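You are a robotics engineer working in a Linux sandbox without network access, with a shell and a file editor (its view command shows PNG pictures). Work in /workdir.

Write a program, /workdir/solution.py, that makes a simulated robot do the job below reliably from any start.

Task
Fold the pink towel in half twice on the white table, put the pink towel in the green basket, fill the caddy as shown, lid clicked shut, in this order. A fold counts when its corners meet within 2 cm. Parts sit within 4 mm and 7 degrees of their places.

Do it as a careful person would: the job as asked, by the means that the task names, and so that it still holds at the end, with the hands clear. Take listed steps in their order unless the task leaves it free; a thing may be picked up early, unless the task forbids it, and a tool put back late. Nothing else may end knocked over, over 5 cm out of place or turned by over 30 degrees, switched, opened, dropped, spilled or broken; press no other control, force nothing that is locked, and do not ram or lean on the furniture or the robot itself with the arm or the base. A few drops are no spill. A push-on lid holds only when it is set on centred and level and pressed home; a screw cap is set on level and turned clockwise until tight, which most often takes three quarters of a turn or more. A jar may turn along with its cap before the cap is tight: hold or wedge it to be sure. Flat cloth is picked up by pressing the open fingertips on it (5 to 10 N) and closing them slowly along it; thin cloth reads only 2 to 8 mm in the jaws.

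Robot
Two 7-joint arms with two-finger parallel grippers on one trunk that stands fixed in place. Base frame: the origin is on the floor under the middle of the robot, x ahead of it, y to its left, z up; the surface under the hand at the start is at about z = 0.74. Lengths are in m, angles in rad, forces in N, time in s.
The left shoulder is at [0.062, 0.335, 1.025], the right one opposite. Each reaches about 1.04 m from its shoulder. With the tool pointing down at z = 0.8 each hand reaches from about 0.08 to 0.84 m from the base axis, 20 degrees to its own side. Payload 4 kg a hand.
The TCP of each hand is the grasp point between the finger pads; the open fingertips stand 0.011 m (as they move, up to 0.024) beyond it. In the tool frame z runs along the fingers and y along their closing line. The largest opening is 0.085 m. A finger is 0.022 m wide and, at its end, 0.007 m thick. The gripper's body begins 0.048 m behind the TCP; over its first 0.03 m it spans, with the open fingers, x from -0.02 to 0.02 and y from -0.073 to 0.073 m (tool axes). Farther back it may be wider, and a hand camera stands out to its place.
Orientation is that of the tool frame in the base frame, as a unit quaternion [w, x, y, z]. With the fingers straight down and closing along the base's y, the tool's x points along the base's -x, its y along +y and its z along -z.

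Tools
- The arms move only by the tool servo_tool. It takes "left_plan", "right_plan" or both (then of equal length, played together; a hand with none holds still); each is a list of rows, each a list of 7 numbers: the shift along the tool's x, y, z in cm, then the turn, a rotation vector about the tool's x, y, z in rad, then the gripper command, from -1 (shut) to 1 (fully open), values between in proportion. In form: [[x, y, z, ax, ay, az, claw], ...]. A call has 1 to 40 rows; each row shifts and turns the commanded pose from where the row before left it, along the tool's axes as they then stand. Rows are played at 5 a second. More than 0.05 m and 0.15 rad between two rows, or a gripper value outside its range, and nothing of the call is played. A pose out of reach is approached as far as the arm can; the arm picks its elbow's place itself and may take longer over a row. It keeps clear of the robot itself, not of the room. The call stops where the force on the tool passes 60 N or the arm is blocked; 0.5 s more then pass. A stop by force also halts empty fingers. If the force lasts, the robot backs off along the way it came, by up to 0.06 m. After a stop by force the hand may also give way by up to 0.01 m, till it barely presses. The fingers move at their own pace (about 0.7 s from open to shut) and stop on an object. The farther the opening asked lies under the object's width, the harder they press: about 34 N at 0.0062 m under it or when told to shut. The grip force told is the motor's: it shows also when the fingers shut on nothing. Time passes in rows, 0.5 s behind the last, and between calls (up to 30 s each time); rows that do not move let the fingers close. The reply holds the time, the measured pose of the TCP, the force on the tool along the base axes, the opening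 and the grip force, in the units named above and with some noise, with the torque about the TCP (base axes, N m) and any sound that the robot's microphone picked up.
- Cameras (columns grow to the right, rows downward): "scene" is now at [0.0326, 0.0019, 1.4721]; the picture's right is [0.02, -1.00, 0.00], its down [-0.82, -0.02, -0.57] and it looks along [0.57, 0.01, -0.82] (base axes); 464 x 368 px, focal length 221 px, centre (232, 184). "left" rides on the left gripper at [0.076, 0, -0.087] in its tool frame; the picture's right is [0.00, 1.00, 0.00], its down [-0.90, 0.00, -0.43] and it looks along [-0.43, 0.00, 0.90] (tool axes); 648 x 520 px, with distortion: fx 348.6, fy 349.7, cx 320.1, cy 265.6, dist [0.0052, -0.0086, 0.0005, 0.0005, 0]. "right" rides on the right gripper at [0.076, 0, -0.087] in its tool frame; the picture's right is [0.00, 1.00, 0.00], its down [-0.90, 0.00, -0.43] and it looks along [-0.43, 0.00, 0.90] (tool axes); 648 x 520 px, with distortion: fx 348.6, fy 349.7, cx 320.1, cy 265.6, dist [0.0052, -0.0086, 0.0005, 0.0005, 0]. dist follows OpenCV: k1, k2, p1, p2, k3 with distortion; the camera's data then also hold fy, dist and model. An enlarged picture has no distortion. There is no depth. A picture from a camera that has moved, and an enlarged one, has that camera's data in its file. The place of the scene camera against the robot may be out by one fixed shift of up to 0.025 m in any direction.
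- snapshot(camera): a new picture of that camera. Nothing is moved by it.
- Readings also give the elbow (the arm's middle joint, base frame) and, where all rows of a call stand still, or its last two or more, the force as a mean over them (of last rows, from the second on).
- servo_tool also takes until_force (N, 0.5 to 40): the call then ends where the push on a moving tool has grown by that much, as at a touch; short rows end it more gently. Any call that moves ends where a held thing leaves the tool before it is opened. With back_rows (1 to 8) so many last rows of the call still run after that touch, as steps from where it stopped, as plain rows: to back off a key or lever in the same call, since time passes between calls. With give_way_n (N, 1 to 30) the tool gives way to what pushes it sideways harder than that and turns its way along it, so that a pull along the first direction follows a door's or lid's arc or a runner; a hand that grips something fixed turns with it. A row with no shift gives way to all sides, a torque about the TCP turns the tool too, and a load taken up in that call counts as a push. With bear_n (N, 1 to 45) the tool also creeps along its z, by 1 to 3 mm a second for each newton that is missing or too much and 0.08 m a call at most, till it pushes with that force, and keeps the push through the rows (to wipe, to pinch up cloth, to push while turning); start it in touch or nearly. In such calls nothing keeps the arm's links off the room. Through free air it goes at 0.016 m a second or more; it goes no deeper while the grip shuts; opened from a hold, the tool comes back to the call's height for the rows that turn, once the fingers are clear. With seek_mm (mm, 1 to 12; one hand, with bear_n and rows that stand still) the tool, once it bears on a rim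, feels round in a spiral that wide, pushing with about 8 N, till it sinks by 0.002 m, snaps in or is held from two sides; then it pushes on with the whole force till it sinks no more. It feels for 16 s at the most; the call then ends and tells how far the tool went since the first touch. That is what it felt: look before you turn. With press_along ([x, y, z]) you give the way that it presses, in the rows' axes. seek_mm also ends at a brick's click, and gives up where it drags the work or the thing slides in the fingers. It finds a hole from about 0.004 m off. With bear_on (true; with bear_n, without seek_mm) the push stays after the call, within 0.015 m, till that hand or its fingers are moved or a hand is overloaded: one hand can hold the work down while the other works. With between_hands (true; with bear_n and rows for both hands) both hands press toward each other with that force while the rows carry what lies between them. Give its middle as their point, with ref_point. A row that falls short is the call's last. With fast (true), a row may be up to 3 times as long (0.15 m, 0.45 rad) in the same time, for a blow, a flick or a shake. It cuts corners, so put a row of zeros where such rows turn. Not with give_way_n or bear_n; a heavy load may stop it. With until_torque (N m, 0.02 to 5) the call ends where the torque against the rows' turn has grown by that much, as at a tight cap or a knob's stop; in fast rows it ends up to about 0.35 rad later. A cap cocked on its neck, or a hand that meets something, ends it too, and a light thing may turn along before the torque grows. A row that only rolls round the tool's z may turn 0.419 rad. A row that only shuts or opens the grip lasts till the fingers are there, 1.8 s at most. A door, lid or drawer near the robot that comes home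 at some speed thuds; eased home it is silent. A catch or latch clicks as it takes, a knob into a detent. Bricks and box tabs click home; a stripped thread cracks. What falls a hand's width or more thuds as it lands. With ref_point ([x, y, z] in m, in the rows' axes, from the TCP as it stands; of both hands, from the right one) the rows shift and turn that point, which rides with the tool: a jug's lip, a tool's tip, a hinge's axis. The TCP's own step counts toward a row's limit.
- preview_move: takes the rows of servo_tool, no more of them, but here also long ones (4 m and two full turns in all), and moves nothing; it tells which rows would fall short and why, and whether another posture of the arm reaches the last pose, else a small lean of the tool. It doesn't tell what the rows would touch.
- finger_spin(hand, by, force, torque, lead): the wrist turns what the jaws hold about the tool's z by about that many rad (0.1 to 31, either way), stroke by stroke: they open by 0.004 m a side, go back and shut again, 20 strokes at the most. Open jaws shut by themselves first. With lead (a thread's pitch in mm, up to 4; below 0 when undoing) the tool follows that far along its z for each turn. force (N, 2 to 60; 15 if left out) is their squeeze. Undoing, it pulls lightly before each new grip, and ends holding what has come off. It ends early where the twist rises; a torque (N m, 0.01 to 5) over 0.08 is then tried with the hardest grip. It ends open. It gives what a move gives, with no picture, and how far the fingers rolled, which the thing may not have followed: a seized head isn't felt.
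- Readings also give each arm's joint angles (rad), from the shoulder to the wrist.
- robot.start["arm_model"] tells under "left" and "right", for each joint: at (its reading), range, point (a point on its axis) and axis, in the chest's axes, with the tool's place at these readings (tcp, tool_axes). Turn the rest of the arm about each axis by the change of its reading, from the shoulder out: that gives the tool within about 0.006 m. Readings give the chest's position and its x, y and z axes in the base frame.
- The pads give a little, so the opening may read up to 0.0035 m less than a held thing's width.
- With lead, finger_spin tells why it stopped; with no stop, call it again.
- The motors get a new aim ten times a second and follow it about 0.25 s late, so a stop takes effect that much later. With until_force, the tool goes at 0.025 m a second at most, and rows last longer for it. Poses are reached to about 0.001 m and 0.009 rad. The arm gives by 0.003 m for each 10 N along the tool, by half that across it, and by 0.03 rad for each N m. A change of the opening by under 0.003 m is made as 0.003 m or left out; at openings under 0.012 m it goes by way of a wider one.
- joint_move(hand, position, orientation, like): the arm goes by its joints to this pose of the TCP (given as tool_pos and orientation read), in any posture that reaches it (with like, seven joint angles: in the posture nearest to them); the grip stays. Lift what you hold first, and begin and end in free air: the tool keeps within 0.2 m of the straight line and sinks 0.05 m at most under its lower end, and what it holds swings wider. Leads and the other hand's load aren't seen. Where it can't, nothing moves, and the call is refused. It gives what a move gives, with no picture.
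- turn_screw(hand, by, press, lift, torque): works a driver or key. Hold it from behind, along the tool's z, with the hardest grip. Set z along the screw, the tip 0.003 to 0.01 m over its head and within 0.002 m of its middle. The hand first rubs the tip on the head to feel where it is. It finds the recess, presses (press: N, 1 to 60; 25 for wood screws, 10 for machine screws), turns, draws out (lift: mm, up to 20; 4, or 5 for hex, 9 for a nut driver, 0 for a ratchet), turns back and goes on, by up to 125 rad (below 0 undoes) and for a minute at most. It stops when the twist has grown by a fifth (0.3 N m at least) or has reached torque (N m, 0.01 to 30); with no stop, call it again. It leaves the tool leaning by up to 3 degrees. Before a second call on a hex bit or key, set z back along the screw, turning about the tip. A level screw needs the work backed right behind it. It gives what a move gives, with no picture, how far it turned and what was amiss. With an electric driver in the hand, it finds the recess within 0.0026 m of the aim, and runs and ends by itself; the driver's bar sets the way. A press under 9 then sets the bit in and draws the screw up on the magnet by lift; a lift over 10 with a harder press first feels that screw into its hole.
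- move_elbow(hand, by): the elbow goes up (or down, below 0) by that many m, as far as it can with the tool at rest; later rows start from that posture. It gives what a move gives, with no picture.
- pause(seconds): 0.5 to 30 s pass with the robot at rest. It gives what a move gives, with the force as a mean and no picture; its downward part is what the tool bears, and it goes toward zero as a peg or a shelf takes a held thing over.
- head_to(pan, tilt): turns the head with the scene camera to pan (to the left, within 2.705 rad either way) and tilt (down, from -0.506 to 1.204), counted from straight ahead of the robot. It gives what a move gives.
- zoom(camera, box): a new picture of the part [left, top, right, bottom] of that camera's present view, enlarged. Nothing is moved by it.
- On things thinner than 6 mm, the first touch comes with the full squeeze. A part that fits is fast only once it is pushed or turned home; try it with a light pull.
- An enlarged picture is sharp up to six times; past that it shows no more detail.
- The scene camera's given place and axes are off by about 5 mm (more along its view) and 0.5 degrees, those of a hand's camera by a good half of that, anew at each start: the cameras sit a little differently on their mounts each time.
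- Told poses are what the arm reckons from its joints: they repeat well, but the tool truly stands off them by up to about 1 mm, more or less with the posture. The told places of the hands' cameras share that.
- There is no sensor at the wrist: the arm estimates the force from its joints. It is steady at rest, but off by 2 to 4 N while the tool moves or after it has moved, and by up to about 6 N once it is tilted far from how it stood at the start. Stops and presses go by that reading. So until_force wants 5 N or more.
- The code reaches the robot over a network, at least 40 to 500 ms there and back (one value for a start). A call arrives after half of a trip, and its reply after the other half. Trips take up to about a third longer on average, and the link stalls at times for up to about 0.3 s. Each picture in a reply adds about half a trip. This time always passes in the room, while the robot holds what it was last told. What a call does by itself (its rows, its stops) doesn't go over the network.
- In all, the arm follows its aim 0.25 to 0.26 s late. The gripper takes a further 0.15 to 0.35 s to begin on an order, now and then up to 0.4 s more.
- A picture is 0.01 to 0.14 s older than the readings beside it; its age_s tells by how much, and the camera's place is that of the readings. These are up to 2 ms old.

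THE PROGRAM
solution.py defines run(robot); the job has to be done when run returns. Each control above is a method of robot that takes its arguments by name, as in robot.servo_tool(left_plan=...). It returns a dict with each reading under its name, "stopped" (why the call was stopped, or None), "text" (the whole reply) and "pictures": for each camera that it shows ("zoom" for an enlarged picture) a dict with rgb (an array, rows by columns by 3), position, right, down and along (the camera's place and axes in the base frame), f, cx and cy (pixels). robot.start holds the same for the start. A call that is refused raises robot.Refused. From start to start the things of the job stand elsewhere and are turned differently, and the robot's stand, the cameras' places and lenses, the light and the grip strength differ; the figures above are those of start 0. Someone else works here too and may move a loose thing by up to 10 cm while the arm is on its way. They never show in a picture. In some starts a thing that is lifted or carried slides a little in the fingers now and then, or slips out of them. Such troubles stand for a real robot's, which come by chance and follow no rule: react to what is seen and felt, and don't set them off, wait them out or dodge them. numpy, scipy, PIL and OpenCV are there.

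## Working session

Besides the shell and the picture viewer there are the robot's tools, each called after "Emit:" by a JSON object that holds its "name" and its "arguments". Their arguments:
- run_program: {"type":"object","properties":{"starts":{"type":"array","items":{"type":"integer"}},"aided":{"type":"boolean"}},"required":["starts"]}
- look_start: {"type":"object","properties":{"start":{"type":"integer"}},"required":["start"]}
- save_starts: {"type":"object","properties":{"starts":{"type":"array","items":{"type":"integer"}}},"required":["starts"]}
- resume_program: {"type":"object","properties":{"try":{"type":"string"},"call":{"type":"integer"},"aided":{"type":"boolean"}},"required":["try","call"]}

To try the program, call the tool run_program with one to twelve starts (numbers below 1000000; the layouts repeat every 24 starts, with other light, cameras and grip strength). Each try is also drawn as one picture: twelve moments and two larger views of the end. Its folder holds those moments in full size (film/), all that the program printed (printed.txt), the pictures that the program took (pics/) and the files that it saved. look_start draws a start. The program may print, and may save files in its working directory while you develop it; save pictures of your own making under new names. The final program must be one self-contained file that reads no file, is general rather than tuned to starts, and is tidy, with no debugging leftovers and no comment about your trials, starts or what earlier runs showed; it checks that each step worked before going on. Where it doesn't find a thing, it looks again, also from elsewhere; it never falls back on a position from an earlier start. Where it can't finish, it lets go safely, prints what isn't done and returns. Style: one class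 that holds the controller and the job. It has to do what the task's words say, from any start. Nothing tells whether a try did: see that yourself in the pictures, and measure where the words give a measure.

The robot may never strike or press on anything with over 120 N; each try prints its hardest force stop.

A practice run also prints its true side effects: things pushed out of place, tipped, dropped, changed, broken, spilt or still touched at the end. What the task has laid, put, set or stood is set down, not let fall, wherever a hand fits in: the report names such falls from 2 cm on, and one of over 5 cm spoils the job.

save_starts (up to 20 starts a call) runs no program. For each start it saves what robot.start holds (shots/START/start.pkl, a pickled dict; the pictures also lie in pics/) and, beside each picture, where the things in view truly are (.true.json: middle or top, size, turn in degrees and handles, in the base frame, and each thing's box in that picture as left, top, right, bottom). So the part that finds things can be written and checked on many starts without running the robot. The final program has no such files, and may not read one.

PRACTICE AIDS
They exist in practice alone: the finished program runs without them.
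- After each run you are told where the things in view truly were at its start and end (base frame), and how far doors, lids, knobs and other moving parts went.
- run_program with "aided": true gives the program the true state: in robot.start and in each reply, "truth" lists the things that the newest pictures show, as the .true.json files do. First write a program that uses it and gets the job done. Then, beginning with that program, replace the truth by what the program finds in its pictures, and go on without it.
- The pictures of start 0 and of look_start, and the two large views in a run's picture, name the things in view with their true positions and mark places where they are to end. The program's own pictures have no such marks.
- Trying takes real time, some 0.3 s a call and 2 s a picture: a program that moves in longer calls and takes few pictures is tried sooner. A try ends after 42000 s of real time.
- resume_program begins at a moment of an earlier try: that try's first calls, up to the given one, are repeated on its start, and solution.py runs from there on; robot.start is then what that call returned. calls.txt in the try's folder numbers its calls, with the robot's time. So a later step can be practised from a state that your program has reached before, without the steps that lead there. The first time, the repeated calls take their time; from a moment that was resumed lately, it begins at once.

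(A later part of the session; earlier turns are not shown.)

```bash
cd /workdir && cat src/f_parts.py src/g_whole.py src/z_run.py
```

```text
    # ------------------------------------------------------------------ taking and moving things

    def ground(self, key, xy):
        """The height at which a thing's foot stands at a place."""
        if key in PARTS and self.caddy is not None and math.dist(seated(PARTS[key], self.caddy)[0][:2], xy[:2]) < 0.02:
            return TABLE_Z + PARTS[key].seat
        on_tray = key != "caddy" and np.all(np.abs(placed(inverse(self.tray), at(xy, 0))[:2]) < TRAY / 2)
        return TRAY_Z if on_tray else TABLE_Z

    def surroundings(self, key):
        """Points on every thing but one, by thing."""
        poses = {**self.loose, **{other: seated(PARTS[other], self.caddy) for other in self.filled}}
        return {other: placed(pose, skin(THINGS[other])) for other, pose in poses.items()
                if THINGS[other].name != THINGS[key].name}

    def seen(self, key, pictures, half):
        """A thing's pose near where it was last seen, or None if the pictures don't bear one out."""
        part, near = THINGS[key], self.loose[key][0]
        if key == "caddy":
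            pose, share, count = find_caddy(pictures[-1:], near, half)
            return pose if share > 0.45 and count > 70 else None
        if part.nestle and self.ground(key, near) == TABLE_Z + part.seat:
            return self.leaning(key, pictures)
        pose, belief = find_part(part, pictures, near, half, self.ground(key, near))
        if belief < 0.25:
            return None
        yaw, sway = heading((self.tray if part.nestle else pose)[1][:, 0]), 0.015 * (key == "comb")
        return part_fit(part, pictures, standing(pose[0], self.ground(key, pose[0]), yaw),
                        (0.003, 0.003, 0, sway, sway, 0.1 * (part.sweep > 0 and not part.nestle)), reaches=(6, 4, 3, 3))[0]

    def leaning(self, key, pictures):
        """The pose of the comb or the toothbrush, which may lean in its hole, or None if it isn't there."""
        part, goal = PARTS[key], seated(PARTS[key], self.caddy)
        rim = goal[0] + (part.rim - part.seat) * UP, goal[1]
        fits = [part_fit(part, pictures, composed(goal, (at([0, 0.03 * lean], 0), turn([lean, 0, 0]))),
                         (0.002, 0.002, 0, 0.06, 0.06 * (key == "brush"), 0), pivot=rim, reaches=(12, 8, 5, 3))
                for lean in (0.0, -0.06, 0.06, 0.12)]
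        pose, _, share, _ = max(fits, key=lambda fit: fit[3])
        return pose if share > 0.15 else None

    def best_grip(self, key):
        """How the fingers have most room round a thing: their turn against it, their waypoint, the nearest neighbour."""
        thing, pose = THINGS[key], self.loose[key]
        others = {other: columns(points) for other, points in self.surroundings(key).items()
                  if np.linalg.norm((points - pose[0])[:, :2], axis=1).min() < 0.14}
        flat, options = thing.turns == 2 or key == "comb", []
        pitches = (-0.4, -0.2) if key in LYING else (0, 0.2, -0.2, 0.4, -0.4) if flat else (0,)
        for angle, offset, slack, pitch in itertools.product(
                thing.facing + np.linspace(0, 2 * math.pi, thing.turns or 16, endpoint=False),
                (0, 0.012, -0.012) if flat else (0,), (0.024, 0.012), pitches):
            yaw, tips = heading(pose[1][:, 0]) + angle, placed(pose, [offset, 0, thing.grip])
            lifted = self.reaching("right", tips + 0.06 * UP, yaw, pitch * way(yaw), thing.width, way(yaw))[:2]
            tilt, roll = np.linalg.norm(lifted[1][:2, 2]), abs(self.roll("right", *lifted))
            grip = (tips + 0.011 * tilt * UP - fingertip(thing.width) * lifted[1][:, 2], lifted[1],
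                    min(thing.width + slack, FULL_OPENING))
            space, neighbour = min([(0.01, "")] + [(room(*grip, points), other) for other, points in others.items()])
            cost = (0.3 * abs(offset) - 0.2 * slack - space + 0.025 * abs(tilt + pitches[0]) + 0.0003 * roll
                    + max(self.posture("right", *lifted)[1], 0) + 0.2 * max(roll - WRIST_ROLL, 0))
            options.append(SimpleNamespace(cost=cost, angle=angle, grip=grip, space=space, neighbour=neighbour))
        return min(options, key=lambda option: option.cost)

    def locate(self, key):
        """Looks at a thing from the side on which the fingers will close, and from further sides if need be."""
        pose = self.loose[key]
        outward = heading(pose[0] - self.shoulder["right"])
        yaw = outward + wrap(heading(self.best_grip(key).grip[1][:, 1]) - outward, math.pi)
        for distance, angle, half in ((0.3, yaw, 0.13), (0.4, outward, 0.22), (0.4, outward + 1.2, 0.3)):
            picture = self.look("right", pose[0] + 0.5 * THINGS[key].grip * UP, distance, angle,
                                -0.2 * (key == "tube"))
            found = self.seen(key, [picture], half)
            if found is not None:
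                self.loose[key] = found
                return [picture]
        raise RuntimeError(f"the {THINGS[key].name} does not stand where it can be seen")

    def close_in(self, key, aside):
        """Brings the open fingers down round a thing; gives its turn against them, or None if it isn't between them."""
        pictures = self.locate(key)
        plan = self.best_grip(key)
        if plan.space < 0.002 and plan.neighbour in ("mug", "tube") and plan.neighbour in self.loose:
            self.set_aside(plan.neighbour)
            return None
        place, axes, opening = plan.grip
        over = max(skin(THINGS[key])[:, 2].max() - THINGS[key].grip + 0.035, 0.07) * UP
        self.swing("right", place + over, axes, opening)
        self.follow({"right": [self.within_reach(place + over, axes)]}, step=0.03)
        pictures.append(self.picture("right"))
        found = self.seen(key, pictures, 0.015)
        if found is None or math.dist(found[0][:2], self.loose[key][0][:2]) > 0.015:
            return None
        if THINGS[key].turns == 0:
            found = (found[0], self.loose[key][1])
        self.loose[key] = found
        plan = self.best_grip(key)
        place, axes, opening = plan.grip
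        place = place + aside * axes[:, 1]
        self.follow({"right": [self.within_reach(place + over, axes, opening), (place + over - 0.025 * UP, axes, None)]})
        self.move("right", place, step=0.005, until_force=8)
        if self.pose("right")[0][2] - place[2] < 0.007 and self.still_there(key, self.loose[key], pictures[-1]):
            return plan.angle
        self.shift("right", over, step=0.02)
        return None

    def still_there(self, key, pose, before):
        """Whether a new picture shows a thing in its pose about as plainly as an earlier one did."""
        picture = self.picture("right")
        if key == "caddy":
            found, share, _ = caddy_fit([picture], pose)
            return share > 0.3 and math.dist(found[0], pose[0]) < 0.008
        others = [placed(seated(PARTS[other], self.caddy), piece) for other in self.filled if PARTS[other].nestle
                  for piece in PARTS[other].pieces]
        poses = [(pose[0] + aside * self.pose("right")[1][:, 1], pose[1]) for aside in (-0.002, 0.0, 0.002)]
        now, then = (max(likeness(THINGS[key], [view], near) for near in poses)
                     for view in (hidden(picture, others), hidden(before, others)))
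        return now > min(0.2, 0.5 * then - 0.1)

    def pick(self, key):
        """Takes a thing in the right hand and lifts it; gives its pose in the tool frame."""
        thing = THINGS[key]
        for aside in (0.0, 0.0, 0.004, -0.004):
            angle = self.close_in(key, aside)
            if angle is not None:
                break
        else:
            raise RuntimeError(f"the fingers do not get round the {thing.name}")
        jaws, upward = self.pose("right")[1][:, 1], self.loose[key][1][:, 2]
        if abs(upward @ jaws) > 0.03:
            self.shift("right", -(upward @ jaws) * (thing.grip - 0.025) * jaws, step=0.004)
        self.move("right", opening=0.0, rest=1)
        gripped_at = self.pose("right")
        place, axes = composed(inverse(gripped_at), self.loose[key])
        pitch = math.atan2(-axes[0, 2], -axes[2, 2])
        square = turn([0, pitch, 0]) @ tool_axes(0) @ turn([0, 0, -(thing.facing if key in PARTS else angle)])
        held = (place + thing.grip * axes[:, 2]) * [1, 0, 1] - thing.grip * square[:, 2], square
        if abs(self.gap("right") - thing.width) < 0.006:
            self.shift("right", 0.06 * composed(gripped_at, held)[1][:, 2], step=0.015)
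        if self.gap("right") < 0.4 * thing.width or self.pose("right")[0][2] < gripped_at[0][2] + 0.04:
            self.release(key)
            raise RuntimeError(f"the {thing.name} did not stay between the fingers")
        self.loose[key] = composed(gripped_at, held)
        return held

    def within_reach(self, place, axes, opening=None):
        """A waypoint of the right hand, leant a little if the arm doesn't reach it as it is."""
        opening = self.opening["right"] if opening is None else opening
        return self.reaching("right", place + fingertip(opening) * axes[:, 2], *yaw_and_lean(axes), opening)

    def bring(self, key, held, pose, **options):
        """Takes the held thing to a pose, or till it touches, and checks that it is still in the hand."""
        self.follow({"right": [self.within_reach(*composed(pose, inverse(held)))]}, **options)
        if self.gap("right") < 0.4 * THINGS[key].width:
            self.loose[key] = standing(composed(self.pose("right"), held)[0], TABLE_Z, heading(pose[1][:, 0]))
            raise RuntimeError(f"the {THINGS[key].name} slipped")

    def convey(self, key, held, goal):
        """Carries the held thing over all that stands on the way, to above a goal."""
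        start = composed(self.pose("right"), held)
        points = np.vstack([start[0], goal[0], *self.surroundings(key).values()])
        line = np.linspace(start[0], goal[0], 20)
        near = np.linalg.norm(points[:, None, :2] - line[:, :2], axis=2).min(1) < 0.1 + 0.08 * (key == "caddy")
        height = points[near, 2].max() + 0.025
        inward = 0.08 * (key == "caddy") * unit((self.shoulder["right"] - start[0]) * [1, 0, 0])
        self.bring(key, held, (at(start[0] + inward, height), start[1]), step=0.03)
        self.bring(key, held, (at(goal[0], height), goal[1]))

    def release(self, key):
        self.move("right", opening=min(THINGS[key].width + 0.016, FULL_OPENING), rest=1)
        self.shift("right", 0.07 * UP, step=0.02)

    def set_down(self, key, held, goal):
        self.convey(key, held, goal)
        self.bring(key, held, (goal[0] + 0.05 * UP, goal[1]))
        self.bring(key, held, (goal[0] - 0.005 * UP, goal[1]), step=0.004, until_force=7 + 3 * (key == "caddy"))
        self.release(key)
        self.loose[key] = goal

    def with_retries(self, key, step):
        """Picks a thing up and does a step with it; where that fails, the thing goes back and is picked up anew."""
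        for _ in range(6):
            origin = None
            try:
                held = self.pick(key)
                origin = self.loose[key]
                return step(held)
            except RuntimeError as setback:
                print("Trying again:", setback)
                if origin is not None and self.holds("right"):
                    self.set_down(key, held, origin)
                self.hands_free()
                if "lying " + key in LYING:
                    self.stand_up(key, "lying " + key)
        raise RuntimeError(f"the {THINGS[key].name} is not in its place")

    def stand_up(self, key, lying):
        """Looks whether a part has fallen over; if so, takes it by its flanks and stands it on the free table."""
        near = self.loose[key][0]
        pictures = [self.look("right", near, 0.4, yaw) for yaw in (0.0, -1.2)]
        (_, upright), (pose, belief) = (find_part(THINGS[name], pictures, near, 0.22, self.ground(name, near))
                                        for name in (key, lying))
        if belief < max(upright, 0.25):
            return
        spot = self.caddy_spot + [0.15, 0.08] if self.caddy is None else self.in_lane(0.2, -0.05)
        goal = standing(spot, TABLE_Z, heading(spot - self.shoulder["right"][:2]) + math.pi / 2)
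        self.loose[lying] = self.loose[key] = pose
        try:
            self.set_down(key, composed(self.pick(lying), THINGS[lying].upright), goal)
        except RuntimeError as setback:
            print("Trying again:", setback)
            self.hands_free()
        del self.loose[lying]

    def set_aside(self, key):
        """Stands a part on the free table behind the caddy's place."""
        spots = [self.caddy_spot + [0.15, aside] for aside in (0.08, -0.02)]
        others = np.vstack(list(self.surroundings(key).values()) or [[0, 0, 0]])[:, :2]
        spot = max(spots, key=lambda xy: min(np.linalg.norm(others - xy, axis=1).min(), 0.09))
        self.with_retries(key, lambda held: self.set_down(key, held, standing(spot, TABLE_Z, -math.pi / 2)))

    def clear_lane(self):
        """Makes room for the towel: parts that stand in the lane go aside, and the basket back by a little."""
        for key in ("mug", "tube"):
            if key in self.loose and self.loose[key][0][1] > self.lane.middle[1] + self.nearer()[1] - 0.27:
                self.set_aside(key)
        self.park("right")
        lack = TOWEL[1] + sum(LANE_MARGINS) + 0.035 - (self.lane.left - self.lane.right)
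        return self.slide_basket(min(lack, 0.095)) if lack > 0.005 else 0.0

    def slide_basket(self, by):
        """Pushes the basket to the left or the right, with both fingers against its inner wall; gives how far it went."""
        middle, size, yaw = self.basket
        side = across(way(yaw)) * np.sign(by)
        wall = middle + side * (size[1] / 2 - 0.018)
        start, end = (self.reaching("left", at(place, RIM_Z - 0.012), yaw - math.pi / 2, 0.35 * side * (by > 0),
                                    FULL_OPENING)
                      for place in (wall - 0.012 * side, wall + [0, by]))
        self.swing("left", *start)
        self.move("left", start[0] + 0.04 * UP, start[1])
        if self.move("left", *start, step=0.005, until_force=8) is None:
            self.move("left", *end, step=0.005, until_force=15)
        self.shift("left", at(-0.006 * side, 0.06), step=0.02)
        self.find_basket(middle + [0, by])
        self.mark_lane()
        return self.basket[0][1] - middle[1]

    def move_caddy(self):
        """Takes the caddy from behind the towel to the free end of the table, where it is filled."""
        self.loose["caddy"] = standing(self.in_lane(0.22, -0.03), TABLE_Z, 0.0)
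        goal = standing(self.caddy_spot, TABLE_Z, -math.pi / 2)
        self.with_retries("caddy", lambda held: self.set_down("caddy", held, goal))
        self.park("right")

    # ------------------------------------------------------------------ filling the caddy

    def measure_caddy(self):
        """Finds the caddy exactly, and how the right camera sits on its mount, from three sides."""
        self.locate("caddy")
        pose = self.loose["caddy"]
        pictures = [self.look("right", pose[0] + CADDY[2] * UP, 0.25, yaw, 0.3) for yaw in (math.pi / 2, 0, -math.pi / 2)]
        pose, mount, share, _ = fitted(pictures, caddy_matches, (at(pose[0], TABLE_Z), pose[1]),
                                       (0.005, 0.005, 0, 0, 0, 0.05), mount_doubt=(0.003,) * 3 + (0.005,) * 3)
        if share < 0.5:
            raise RuntimeError("the caddy's edges are not clear")
        self.caddy = self.loose["caddy"] = pose
        self.mount["right"] += mount

    def watch_caddy(self, picture, play):
        """Notes where the caddy is now, if it has moved by more than play; it looks all over the picture if need be."""
        pose, share, count = caddy_fit([picture], self.caddy, self.filled)
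        if share < 0.5:
            pose, share, count = max((pose, share, count), find_caddy([picture], self.caddy[0], 0.12, self.filled),
                                     key=lambda candidate: candidate[1] * candidate[2])
        if share > 0.35 and count >= 20 and math.dist(pose[0][:2], self.caddy[0][:2]) > play:
            self.caddy = self.loose["caddy"] = (at(pose[0], TABLE_Z), pose[1])

    def in_hand(self, key, held):
        """The held part's pose in the tool frame as a new picture shows it, which also shows the caddy.

        A tall part counts as sliding only along the fingers, since the camera sees it too nearly end-on to tell more.
        """
        part, picture, tool = PARTS[key], self.picture("right"), self.pose("right")
        before = [placed(seated(PARTS[other], self.caddy), piece) for other in self.filled for piece in PARTS[other].pieces
                  if (PARTS[other].place - part.place) @ way(part.facing) > 0.02]
        tall = part.grip > 0.05
        fits = [part_fit(part, [hidden(picture, before)], composed(tool, held),
                         (play, 0.0005, 0.004, 0.003, 0.006 * tall, 0.01), pivot=tool, reaches=(14, 8, 5, 3, 3))
                for play in ((0.0,) if tall else (0.0, 0.005))]
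        pose, _, share, _ = fits[-1] if fits[-1][2] > fits[0][2] + 0.15 else fits[0]
        self.watch_caddy(hidden(picture, [placed(pose, piece) for piece in part.pieces], 6), 0.0035 * (key == "brush"))
        return composed(inverse(tool), pose) if share > 0.3 else held, picture

    def over_place(self, key, height, ahead=0.0, nestle=None):
        """The pose of a part over its place in the caddy; ahead counts towards the camera."""
        part, (aside, lean) = PARTS[key], nestle or (0.0, 0.0)
        return composed(self.caddy, (at(part.place + ahead * way(part.facing) + [0, aside], height), turn([lean, 0, 0])))

    def insert(self, key, held):
        """Sets the held part into its place; where it meets the rim, it is lifted and tried a little further on."""
        part = PARTS[key]
        self.convey(key, held, self.over_place(key, 0.07))
        for height in (0.05, 0.016):
            held = self.in_hand(key, held)[0]
            self.bring(key, held, self.over_place(key, max(composed(self.pose("right"), held)[0][2] - TABLE_Z - 0.02, 0)))
            self.bring(key, held, self.over_place(key, part.rim + height), step=0.005 + 0.02 * (height > 0.02))
        for ahead in (0.0, 0.0, 0.002, -0.002, 0.004, -0.004, 0.006, -0.006):
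            held = self.in_hand(key, held)[0]
            self.bring(key, held, self.over_place(key, part.rim + 0.01, ahead), step=0.004)
            if part.nestle:
                self.bring(key, held, self.over_place(key, part.seat + 0.012, ahead), step=0.002, until_force=7)
            if not part.nestle or composed(self.pose("right"), held)[0][2] < TABLE_Z + part.seat + 0.016:
                if part.nestle:
                    self.bring(key, held, self.over_place(key, part.seat + 0.011, ahead, part.nestle), step=0.002)
                self.bring(key, held, self.over_place(key, part.seat - 0.008, ahead, part.nestle), step=0.002, until_force=7)
                held, picture = self.in_hand(key, held)
                if composed(self.pose("right"), held)[0][2] < TABLE_Z + (part.rim + part.seat) / 2:
                    self.release(key)
                    return picture
            self.bring(key, held, self.over_place(key, part.rim + 0.016, ahead), step=0.005)
        raise RuntimeError(f"the {part.name} does not go in")

    def press_lid(self):
        """Presses the lid home with the fingertips, till it clicks."""
        self.move("right", opening=0.02)
        place, axes, _ = self.reaching("right", self.over_place("lid", PARTS["lid"].seat + 0.029)[0],
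                                       heading(self.caddy[1][:, 0]), opening=0.02)
        self.move("right", place, axes, step=0.02)
        self.move("right", place - 0.025 * UP, step=0.001, until_force=40)
        if "snap" not in self.heard:
            self.move("right", place - 0.022 * UP, step=0.001)
        self.move("right", place + 0.06 * UP, step=0.02)
        self.move("right", place + 0.06 * UP)
        if "snap" not in self.heard:
            raise RuntimeError("the lid did not click")

    def stands_straight(self, key):
        """Whether the comb or the toothbrush leans so little that its middle is in its place; notes it as loose if not."""
        pose = self.leaning(key, [self.look("right", placed(self.caddy, [0.02, -0.02, 0.05]), 0.33, 0.0)])
        if pose is not None and np.linalg.norm(pose[1][:2, 2]) < MOST_LEAN[key]:
            return True
        self.loose[key] = pose or seated(PARTS[key], self.caddy)
        return False

    def check_seat(self, key, before):
        """Checks that a part that was let go has stayed in its place, and measures those that have play there."""
        part = PARTS[key]
        goal = self.loose[key] = seated(part, self.caddy)
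        if not (self.stands_straight(key) if part.nestle else self.still_there(key, goal, before)):
            raise RuntimeError(f"the {part.name} does not sit in its place")
        if part.cover == 1:
            pose, _, share, _ = part_fit(part, [self.picture("right")], goal, (0.004, 0.004, 0, 0, 0, 0.1 * part.turns))
            if share > 0.5 and (math.dist(pose[0], goal[0]) > 0.0037 or pose[1][:, 0] @ goal[1][:, 0] < math.cos(0.11)):
                self.loose[key] = pose
                raise RuntimeError(f"the {part.name} sits askew")

    def fill(self, key):
        def step(held):
            self.heard = ""
            self.check_seat(key, self.insert(key, held))
            if key == "lid":
                self.press_lid()

        if key not in self.loose and self.find_parts([key], self.tray[0][:2], 0.3):
            raise RuntimeError(f"the {PARTS[key].name} is not to be found")
        self.with_retries(key, step)
        del self.loose[key]
        self.filled.append(key)


    def straighten(self):
        """Sets the comb and the toothbrush in anew as long as one of them has been jolted by the other's going in."""
        for key in ("comb", "brush") * 2:
            if self.stands_straight(key):
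                return
            self.filled.remove(key)
            self.fill(key)
        raise RuntimeError("the comb and the toothbrush do not both stay straight")
    # ------------------------------------------------------------------ the whole job

    def hands_free(self):
        """Lowers whatever a hand still holds till it rests, lets go and takes the hands up."""
        for hand in HANDS:
            if self.holds(hand):
                self.shift(hand, (CLOTH_Z + 0.02 - self.tips(hand)[2]) * UP, step=0.005, until_force=8)
            if self.opening[hand] == 0:
                self.move(hand, opening=min(self.gap(hand) + 0.03, FULL_OPENING), rest=1)
        self.rise(*HANDS)

    def do_towel(self, todo):
        slid = self.clear_lane()
        try:
            self.fold_and_stow()
            del todo[:2]
        finally:
            self.hands_free()
            if slid > 0.03:
                self.slide_basket(-slid)

    def work(self):
        todo = ["fold the towel", "put the towel in the basket"] + [f"set in the {part.name}" for part in PARTS.values()]
        try:
            self.survey()
            self.do_towel(todo)
            self.park("left")
            self.measure_caddy()
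            self.find_parts(PARTS, self.tray[0][:2], (0.2, 0.26))
            for key in PARTS:
                self.fill(key)
                del todo[0]
            todo.append("stand the comb and the toothbrush straight")
            self.straighten()
        except (RuntimeError, self.robot.Refused) as failure:
            print(f"Stopped, because {failure}. Not done: {', '.join(todo)}.")
        self.hands_free()
def run(robot):
    Job(robot).work()
```

```bash
cd /workdir && cat src/e_towel.py
```

```text
    # ------------------------------------------------------------------ the towel

    def in_lane(self, ahead, aside=0.0):
        return np.array([self.lane.front + ahead, self.lane.middle[1] + aside])

    def see_towel(self, z=CLOTH_Z):
        """The towel's outline and corners in a new picture of the scene camera; it looks further afield if need be."""
        for half in (0.26, 0.5):
            self.view = self.overview(self.lane.middle, half)
            outline, corners = towel_in(self.view, self.lane.middle, half + 0.06, z)
            if outline is not None and area(outline) > 0.008 and np.abs(outline.mean(0) - self.lane.middle).max() < half:
                return outline, corners
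        raise RuntimeError("the towel is not to be seen")

    def cloth_pose(self, hand, tips, inward, lean=0.15):
        """A waypoint of a hand that holds a corner, from which the cloth runs towards the heading inward."""
        return self.reaching(hand, tips, inward + self.facing[hand], lean * way(inward))

    def edge_poses(self, middle, z, span, inward=0.0, splay=math.pi / 4):
        """Waypoints of both hands with an edge between them, from which the cloth runs towards the heading inward."""
        return {hand: self.cloth_pose(hand, at(middle + SIDE[hand] * span / 2 * across(way(inward)), z),
                                      inward - SIDE[hand] * max(splay, 0.4 * self.facing[hand])) for hand in HANDS}

    def holds(self, hand):
        return self.opening[hand] == 0 and self.gap(hand) > HELD_GAP

    def carry(self, waypoints, step=0.035):
        """Leads the hands that hold the towel through waypoints, each given by hand, and checks their hold."""
        stop = self.follow({hand: [waypoint[hand] for waypoint in waypoints] for hand in waypoints[0]}, step)
        if not all(self.holds(hand) for hand in waypoints[0]):
            raise RuntimeError("the towel slipped")
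        if stop:
            raise RuntimeError(f"the towel could not be carried: {stop}")

    def let_go(self, *hands, width=0.05):
        """Opens the hands slowly, one after the other, and lifts them off the cloth."""
        for hand in hands:
            place = self.pose(hand)[0]
            self.follow({hand: [(place + 2e-4 * (1 + row) * UP, None, max(opening, self.gap(hand)))
                                for row, opening in enumerate(np.arange(0.012, width + 0.001, 0.005))]}, rest=1)
        self.follow({hand: [(self.pose(hand)[0] + 0.06 * UP, None, None)] for hand in hands}, step=0.025)

    def astride(self, hand, corner, grab, height):
        """A waypoint with the open fingers on both sides of a corner, turned against it no more than the arm needs."""
        spot = corner.tip + grab.bite * corner.inward
        for angle in (0.0, 0.2, -0.2, 0.4, -0.4, 0.6, -0.6, 0.0):
            inward = way(heading(corner.inward) + angle)
            place, axes, _ = self.reaching(hand, at(spot, TABLE_Z), heading(inward) + self.facing[hand],
                                           grab.leans[hand] * inward, grab.width, inward)
            tilt = axes[:2, 2] @ inward
            if self.posture(hand, place, axes)[1] <= 0 and abs(tilt) < 0.6:
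                break
        tips = at(spot + 0.03 * max(tilt, 0) * inward, grab.depth + 0.011 * abs(tilt))
        if height:
            return self.reaching(hand, tips + height * UP, *yaw_and_lean(axes), grab.width)
        return tips - fingertip(grab.width) * axes[:, 2], axes, grab.width

    def seen_anew(self, hand, corner, z):
        """The corner as the hand's own camera shows it."""
        def unlike(other):
            return np.linalg.norm(other.tip - corner.tip) + 0.05 * np.linalg.norm(other.inward - corner.inward)

        found = towel_in(self.picture(hand), corner.tip, 0.17, z)[1]
        if not found or min(map(unlike, found)) > 0.13:
            raise RuntimeError("the towel's corner is gone")
        return min(found, key=unlike)

    def gather(self, hands, grab):
        """Shuts the fingers slowly along the table; two hands draw together by what they gather of their edge."""
        starts, width = {hand: self.pose(hand) for hand in hands}, grab.width
        openings = [*np.arange(width - 0.005, 0.011, -0.005), 0.0, 0.0, 0.0]
        paths = {hand: [] for hand in hands}
        for hand, (place, axes) in starts.items():
            closer = grab.bite / 2 * unit((starts[OTHER[hand]][0] - place) * [1, 1, 0]) if len(hands) == 2 else np.zeros(3)
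            for lagging, opening in zip([width, width] + openings, openings):
                back = (fingertip(lagging) - fingertip(width)) * axes[:, 2] + 1e-4 * len(paths[hand]) * axes[:, 0]
                paths[hand].append((place - back + grab.ease * UP + closer * (1 - opening / width), None, opening))
        for first in range(0, len(openings), 6):
            self.follow({hand: path[first:first + 6] for hand, path in paths.items()}, rest=2 * (first + 6 >= len(openings)))

    def come_over(self, corners, grab):
        """Brings the hands over their corners from their own sides, so that the arms keep clear of each other."""
        for hand, corner in corners.items():
            place, axes, _ = self.astride(hand, corner, grab, 0.09)
            apart = 0.06 * unit(corner.tip - corners[OTHER[hand]].tip) if len(corners) == 2 else np.zeros(2)
            if hand == "right" and self.holds("left"):
                apart[1] -= np.clip(corner.tip[1] - self.lane.right - 0.1, 0, 0.15)
            self.swing(hand, place + at(apart, 0), axes)
            if apart[1] < -0.07:
                self.move(hand, place + at(apart, 0.03), axes)

    def take_corners(self, corners, grab, look=True):
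        """Takes a corner of the towel in each of the given hands, with as many layers as the grab is meant for."""
        self.come_over(corners, grab)
        grab = SimpleNamespace(**vars(grab))
        for attempt in range(3):
            for glance in range(3):
                self.follow({hand: [self.astride(hand, corner, grab, 0.09)] for hand, corner in corners.items()})
                before = corners
                corners = {hand: self.seen_anew(hand, corner, grab.level) if look else corner
                           for hand, corner in before.items()}
                errors = [corners[hand].tip - before[hand].tip for hand in corners]
                if look and attempt == glance == 0:
                    self.scene_errors += [self.scene_shift + error for error in errors if np.linalg.norm(error) < 0.04]
                    self.scene_shift = np.median(self.scene_errors or [self.scene_shift], axis=0)
                if np.linalg.norm(errors, axis=1).max() < 0.03:
                    break
            self.follow({hand: [self.astride(hand, corner, grab, 0.035)] for hand, corner in corners.items()})
            self.follow({hand: [self.astride(hand, corner, grab, 0)] for hand, corner in corners.items()},
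                        step=0.005, until_force=grab.force)
            if all(self.tips(hand)[2] < grab.ceiling for hand in corners):
                self.gather(list(corners), grab)
            gaps = [self.gap(hand) for hand in corners]
            least, most = grab.gaps if attempt < 2 else (HELD_GAP, 0.03)
            if least < min(gaps) and max(gaps) < most:
                self.bite.update({hand: grab.bite for hand in corners})
                return
            self.let_go(*corners, width=grab.width)
            if most < max(gaps) < 0.03:
                grab.ease += 0.003
            else:
                grab.ease, grab.bite, grab.width = grab.ease / 3, grab.bite + 0.004, min(grab.width + 0.008, 0.084)
        raise RuntimeError("the towel's corner could not be gripped")

    def lift_towel(self, hint=None):
        """Hangs the towel from the left hand, by its flattest corner at the front right or near a hinted place."""
        def doubt(corner):
            distance = corner.tip.sum() if hint is None else np.linalg.norm(corner.tip - hint)
            return corner.flaw / 0.0007 + abs(corner.angle - 1.54) / 0.2 + distance / 0.06

        tried = []
        for attempt in range(5):
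            self.park(*HANDS)
            outline, corners = self.see_towel()
            corners = [corner for corner in corners if all(math.dist(corner.tip, tip) > 0.03 for tip in tried)]
            try:
                if attempt >= 2 or not corners:
                    corner = SimpleNamespace(tip=outline.mean(0) + [0, GRABS["top"].bite], inward=way(-math.pi / 2))
                    return self.lift_by(corner, GRABS["top"], outline.mean(0), look=False)
                corner = min(corners, key=doubt)
                tried.append(corner.tip)
                return self.lift_by(corner, GRABS["first"], outline.mean(0))
            except RuntimeError as setback:
                print("Trying again:", setback)
                self.hands_free()
        raise RuntimeError("the towel could not be lifted")

    def lift_by(self, corner, grab, middle, look=True):
        grab = SimpleNamespace(**vars(grab))
        self.facing["left"] = math.pi * (abs(self.roll("left", at(corner.tip, 0.8), tool_axes(heading(corner.inward)))) > 2.55)
        while grab.bite < 0.05 and (corner.tip + grab.bite * corner.inward)[1] < self.lane.right + 0.02:
            grab.bite += 0.005
        self.take_corners({"left": corner}, grab, look)
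        self.hang_aside(middle)

    def hang_aside(self, middle):
        """Lifts the towel over its middle, and then out of the right hand's way."""
        tips, inward = self.tips("left"), yaw_and_lean(self.pose("left")[1])[0] - self.facing["left"]
        self.carry([{"left": self.cloth_pose("left", place, angle, 0.0)} for place, angle in (
            (at(tips[:2] + 0.3 * (middle - tips[:2]), max(tips[2], 0.87)), inward), (at(middle, 1.08), inward),
            (at(self.in_lane(0.08, 0.05), 1.19), -math.pi / 2), (at(self.in_lane(0.08, 0.22), 1.19), -math.pi / 2))],
            0.045)

    def trail(self, length):
        """Drags the towel, which hangs down that far, to the left over the table; gives its outline and its corners."""
        self.park("right")
        self.carry([{"left": self.cloth_pose("left", at(self.in_lane(0.12, aside * length - 0.11), TABLE_Z + up * length),
                                             -math.pi / 2, 0.0)}
                    for aside, up in ((0, 1.09), (0, 1), (0.27, 0.89), (0.89, 0.47))], 0.04)
        return self.see_towel()

    def opposite_corner(self, other_end):
        """Lays out the corner opposite the one by which the towel hangs; while it hangs by none, takes its other end."""
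        for _ in range(5):
            outline, corners = self.trail(HANGING_LENGTH)
            corners = sorted((corner for corner in corners if corner.angle < 2.0 and corner.tip[1] < self.lane.middle[1] + 0.1),
                             key=lambda corner: corner.tip[1])
            lengths = [math.dist(at(corner.tip, CLOTH_Z), self.tips("left")) + self.bite["left"] for corner in corners]
            if lengths and lengths[0] > max([0.36] + [length + 0.03 for length in lengths[1:]]) and not other_end:
                return corners[0]
            end, other_end = outline[np.argmin(outline[:, 1])], False
            if end[1] > self.lane.middle[1] + 0.04:
                length = math.dist(at(end, CLOTH_Z), self.tips("left")) + 0.03
                self.hang_aside(self.in_lane(0.12, 0.1))
                outline = self.trail(length)[0]
                end = outline[np.argmin(outline[:, 1])]
            self.carry([{"left": self.cloth_pose("left", at(self.tips("left")[:2] + [0, 0.03], 0.795), -math.pi / 2, 0.0)}])
            self.let_go("left")
            self.lift_towel(end)
        raise RuntimeError("the towel's opposite corner does not lie free")

    def hang_anew(self):
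        """After a setback, hangs the towel from the left hand again; a folded one by its top layer's corner."""
        if self.holds("right") or self.tips("right")[2] < TRAVEL_Z:
            self.follow({"right": [(None, None, max(0.04, self.gap("right")))]}, rest=2)
            self.shift("right", [-0.01, -0.05, 0.06], step=0.025)
        self.park("right")
        corner, self.stack = self.stack, None
        if self.holds("left"):
            self.hang_aside(self.in_lane(0.12))
        elif corner is not None:
            self.lift_by(corner, GRABS["top"], corner.tip + 0.1 * corner.inward, look=False)
        else:
            self.lift_towel()

    def spread_out(self, opposite):
        """From the towel hanging by one corner, by way of a triangle, to the towel lying open."""
        self.facing["right"] = 0.0
        self.take_corners({"right": opposite}, GRABS["single"])
        span = np.linalg.norm(TOWEL) - sum(self.bite.values()) - 0.004
        stations = [(0.11, 0.88, 0.82), (0.08, 0.99, 0.9), (-0.01, 0.975, 1), (0.01, 0.94, 1)]
        for _ in range(2):
            self.carry([self.edge_poses(self.in_lane(ahead, span / 2 - 0.15) + self.nearer(), z, share * span,
                                        splay=math.pi / 2)
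                        for ahead, z, share in stations + [(0.24, 0.8, 1), (0.26, 0.79, 1)]])
            hand, corner = self.upper_corner()
            if corner is not None:
                self.let_go(hand)
                self.facing[hand] = 0.0
                self.take_corners({hand: corner}, GRABS["single"])
                return self.hang_and_lay()
            edge = max(-0.1, 0.24 - self.lane.front - self.nearer()[0])
            stations = [(0.16, 0.99, 0.95), (edge, 0.99, 1), (edge, 0.925, 1), (0.0, 0.92, 1)]
        raise RuntimeError("the towel did not open into a triangle")

    def nearer(self):
        """By how much the triangle is laid off the lane, so that the right hand reaches its free corners."""
        arm = self.in_lane(0.13, 0.075) - self.shoulder["right"][:2]
        return -max(np.linalg.norm(arm) - 0.79, 0) * unit(arm)

    def upper_corner(self):
        """The hand at the end of the long edge of the triangle's upper flap, and that flap's free corner, if it shows."""
        found = [(0.005, None, None)]
        for corner, hand in itertools.product(self.see_towel()[1], HANDS):
            edge = self.tips(hand)[:2] - corner.tip
            lengths = [np.linalg.norm(self.tips(end)[:2] - corner.tip) + self.bite[end] for end in (hand, OTHER[hand])]
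            if np.abs(lengths - TOWEL + 0.015).sum() < 0.07:
                found.append((crease(self.view, corner.tip + 0.35 * edge, corner.tip + 0.65 * edge), hand, corner))
        return max(found, key=lambda candidate: candidate[0])[1:]

    def span(self):
        """How far apart the hands are when a short edge is straight between them."""
        return TOWEL[1] - 0.72 * sum(self.bite.values()) - 0.011

    def hang_and_lay(self):
        """Lifts the towel by the short edge between the hands and lays it down till it lies flat and free.

        Drawn away from the robot it shows its other edge; drawn back, the edge between the hands lies flat too.
        """
        def through(*stations):
            return [self.edge_poses(self.in_lane(ahead), z, self.span()) for ahead, z in stations]

        for _ in range(3):
            left, right = (self.tips(hand)[:2] for hand in HANDS)
            middle, inward = (left + right) / 2, heading(left - right) - math.pi / 2
            start = min(np.linalg.norm(left - right), self.span())
            self.carry([self.edge_poses(middle + 0.02 * way(inward), 0.83, start, inward),
                        self.edge_poses((middle + self.in_lane(0.15)) / 2, 0.96, start, inward / 2)]
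                       + through((0.12, 1.11), (-0.03, 1.11), (-0.02, 1.07), (0.285, 0.835)))
            left, right = self.near_corners()
            if left is not None and (left.tip[0] + right.tip[0]) / 2 < self.in_lane(0.085)[0]:
                break
        else:
            raise RuntimeError("the towel does not come to lie flat")
        self.carry(through((0.2, 0.97), (0.22, 1.1), (0.35, 1.1)))
        self.call("pause", seconds=1.0)
        self.carry(through((0.345, 1.07), (0.22, 0.985), (0.05, 0.83), (0.0, 0.768)), 0.03)
        self.let_go("right", "left")

    def near_corners(self):
        """The left and the right corner of the open towel's near edge, if that lies flat."""
        corners = self.see_towel()[1]
        left, right = (min((corner for corner in corners if abs(corner.angle - math.pi / 2) < 0.35
                            and corner.inward @ way(-SIDE[hand] * math.pi / 4) > 0.8),
                           key=lambda corner: corner.tip[0], default=None) for hand in HANDS)
        if left is None or right is None or abs(math.dist(left.tip, right.tip) - TOWEL[1]) > 0.025:
            return None, None
        return left, right

    def rectangle(self, middle, shape):
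        """The corners of the towel, which has to lie as a rectangle of that shape; counter-clockwise from the near left.

        It takes two pictures with the hand turned differently, so that the way its camera sits cancels out.
        """
        self.park("right")
        found, turns = [], []
        for yaw in (0.4, -math.pi / 2):
            picture = self.look("left", at(middle + [0.2 * shape.size[0], 0], shape.level), 0.16 + 0.7 * max(shape.size), yaw)
            fit, even = rectangle_in(picture, middle, shape)
            if not even:
                raise RuntimeError("the towel does not lie as an even rectangle")
            middle = fit[:2]
            found.append(fit)
            turns.append(np.exp(1j * yaw_and_lean(self.pose("left")[1])[0]))
        places = np.array(found)[:, :2] @ [1, 1j]
        middle = (places[0] * turns[1] - places[1] * turns[0]) / (turns[1] - turns[0])
        return placed(standing([middle.real, middle.imag], 0, np.mean(found, 0)[2]),
                      np.array([[-1, 1, 0], [-1, -1, 0], [1, -1, 0], [1, 1, 0]]) * at(shape.size / 2, 0))[:, :2]

    def fold(self, plan, corners):
        """Pinches the towel across its middle, lifts it so that both halves hang, and lays these down on each other.

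        They are drawn towards the robot as they come down. The fingers point along the table while the ends land, as
        far as the arms allow, so that the lower layers don't fall behind round a bend. Each hand leans towards its
        shoulder, so that its wrist bends in the plane of its arm.
        """
        grab = SimpleNamespace(**vars(plan.grab))
        end = self.crease_place(plan)
        grab.leans = {hand: np.clip(0.05 + SIDE[hand] * heading(end + [plan.hanging, SIDE[hand] * plan.aside]
                                                                - self.shoulder[hand][:2]), -0.4, 0) for hand in HANDS}
        path = [self.crease_poses(plan, grab, at(end + [back * plan.hanging, 0], 0.755 + up * plan.hanging),
                                  0.0, lean) for (back, up), lean in zip(LAYING, plan.leans)]
        bend = np.mean([math.atan2(-waypoint["left"][1][2, 2], waypoint["left"][1][0, 2]) for waypoint in path[1:3]])
        ahead = heading(corners[2:].mean(0) - corners[:2].mean(0))
        middle = corners.mean(0) + (plan.lead + LAG_PER_LEAN * bend) * way(ahead)
        self.facing, self.stack = {hand: 0.0 for hand in HANDS}, None
        outward = {hand: SIDE[hand] * across(way(ahead)) for hand in HANDS}
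        self.take_corners({hand: SimpleNamespace(tip=middle + plan.aside * outward[hand], inward=outward[hand])
                           for hand in HANDS}, grab, look=False)
        self.carry([self.crease_poses(plan, grab, at(middle, z), ahead, 0.0) for z in (0.8, 0.78 + plan.hanging)]
                   + path[:1], 0.02)
        self.call("pause", seconds=1.0)
        self.carry(path[1:], 0.02)
        starts = {hand: self.pose(hand) for hand in HANDS}
        self.follow({hand: [(place + (0.006 + 1e-4 * row) * UP, None, self.gap(hand) + 0.022) for row in range(3)]
                     + [(place - 0.05 * axes[:, 2], None, None)] for hand, (place, axes) in starts.items()}, step=0.01)

    def crease_place(self, plan):
        """Where a fold's crease comes to lie: far enough from the shoulders, as long as the towel stays in the lane."""
        return self.in_lane(np.clip(0.52 - self.lane.front, plan.end, LANE_DEPTH - LAYING[0][0] * plan.hanging))

    def crease_poses(self, plan, grab, middle, ahead, lean):
        """Waypoints of the hands that hold a crease; their fingers point ahead by lean, or as far as the arms allow."""
        yaws = {hand: ahead + SIDE[hand] * math.pi / 2 for hand in HANDS}
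        tips = {hand: middle + at(plan.aside * way(yaws[hand]), 0) for hand in HANDS}
        poses = {hand: self.reaching(hand, tips[hand], yaw, grab.leans[hand] * way(yaw), along=way(yaw))
                 for hand, yaw in yaws.items()}
        for lean in np.arange(0.05, lean + 0.01, 0.05):
            axes = {hand: tool_axes(yaws[hand], lean * way(ahead)) @ turn([0, grab.leans[hand], 0]) for hand in HANDS}
            leant = {hand: (tips[hand] - fingertip(0) * axes[hand][:, 2], axes[hand], 0.0) for hand in HANDS}
            if min(np.linalg.norm(self.wrist(hand, *leant[hand][:2])) for hand in HANDS) < EASY_SPAN:
                break
            if max(self.posture(hand, *leant[hand][:2])[1] for hand in HANDS) <= 0:
                poses = leant
        return poses

    def turn_round(self, middle):
        """Turns the halved towel on the table by a quarter turn, under the open fingertips."""
        self.park("right")
        start = self.reaching("left", at(middle, 0.8), 0.0, opening=FULL_OPENING)
        self.swing("left", *start)
        self.move("left", *start)
        self.move("left", *self.reaching("left", at(middle, 0.747), 0.0, opening=FULL_OPENING), step=0.005, until_force=7)
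        self.follow({"left": [self.reaching("left", self.tips("left"), -yaw, opening=FULL_OPENING)
                              for yaw in np.linspace(0, math.pi / 2, 17)[1:]]}, rest=1)
        self.shift("left", 0.05 * UP, step=0.015)

    def corner_view(self, corner):
        """A picture from straight above a corner of the folded towel."""
        place, axes, _ = self.reaching("left", at(corner.tip + [0, 0.075], 0.86), -math.pi / 2, opening=FULL_OPENING)
        self.swing("left", place, axes, FULL_OPENING)
        self.move("left", place, axes)
        return self.picture("left")

    def check_corners(self, corner, limit):
        """Finds the folded towel's open corner near a place, and checks that its layers meet there."""
        for _ in range(2):
            picture, before = self.corner_view(corner), corner.tip
            for reach in (0.045, 0.015):
                ahead, over = way(heading(corner.inward) + math.pi / 4), way(heading(corner.inward) + 3 * math.pi / 4)
                left = border(picture, corner.tip + 0.01 * ahead, corner.tip + 0.1 * ahead, reach, 0.753)
                near = border(picture, corner.tip - 0.13 * over, corner.tip - 0.01 * over, reach, 0.753)
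                if left is None or near is None:
                    raise RuntimeError("the folded towel's edges are not to be seen")
                ways = unit(left[1] - left[0]), unit(near[0] - near[1])
                along = np.linalg.solve(np.column_stack([ways[0], -ways[1]]), near[0] - left[0])[0]
                corner = SimpleNamespace(tip=left[0] + along * ways[0], inward=unit(ways[0] + ways[1]))
            if math.dist(corner.tip, before) < 0.02:
                break
        self.stack = corner
        return corner

    def fold_and_stow(self):
        """Folds the towel twice and lays it into the basket; after any setback it is hung up and spread out again."""
        self.lift_towel()
        self.move_caddy()
        unopened = 0
        for attempt in range(10):
            try:
                if attempt:
                    self.hang_anew()
                unopened += 1
                self.spread_out(self.opposite_corner(other_end=unopened % 3 == 0))
                unopened = 0
                return self.fold_twice()
            except (RuntimeError, self.robot.Refused) as setback:
                print("Starting again with the towel:", setback)
        raise RuntimeError("the towel is not folded")

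    def fold_twice(self):
        self.fold(FIRST_FOLD, self.rectangle(self.in_lane(0.16), OPEN))
        middle = self.crease_place(FIRST_FOLD) + [0.072, 0]
        self.turn_round(middle)
        corners = self.rectangle(middle, HALVED)
        self.stack = corner_at(corners, 2)
        self.fold(SECOND_FOLD, corners)
        self.stack = corner_at(self.rectangle(self.crease_place(SECOND_FOLD) + [0.05, 0], QUARTERED), 2)
        corner = self.check_corners(self.stack, 0.02)
        self.find_basket(self.basket[0])
        self.check_corners(self.put_in_basket(corner), 0.02)

    def put_in_basket(self, corner):
        """Carries the folded towel by its four corners and lays it into the basket; gives where these then lie."""
        middle, _, yaw = self.basket
        self.facing["left"], self.stack = math.pi, None
        self.take_corners({"left": corner}, GRABS["stack"], look=False)
        tips, inward = self.tips("left"), yaw + 0.75 * math.pi
        end = placed(standing(middle, 0, yaw), [0.062, -0.07, 0])[:2] + self.bite["left"] * way(inward)
        self.carry([{"left": self.reaching("left", at(place, z), angle + math.pi)} for place, z, angle in (
            (tips[:2], 0.8, heading(corner.inward)), (tips[:2] + 0.04 * corner.inward, 0.95, inward),
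            (end + 0.11 * way(inward), 0.95, inward), (end + 0.11 * way(inward), 0.9, inward),
            (end + 0.02 * way(inward), 0.8, inward), (end, tips[2] + 0.006, inward))], 0.025)
        self.let_go("left", width=GRABS["stack"].width)
        return SimpleNamespace(tip=end - self.bite["left"] * way(inward), inward=way(inward))
```

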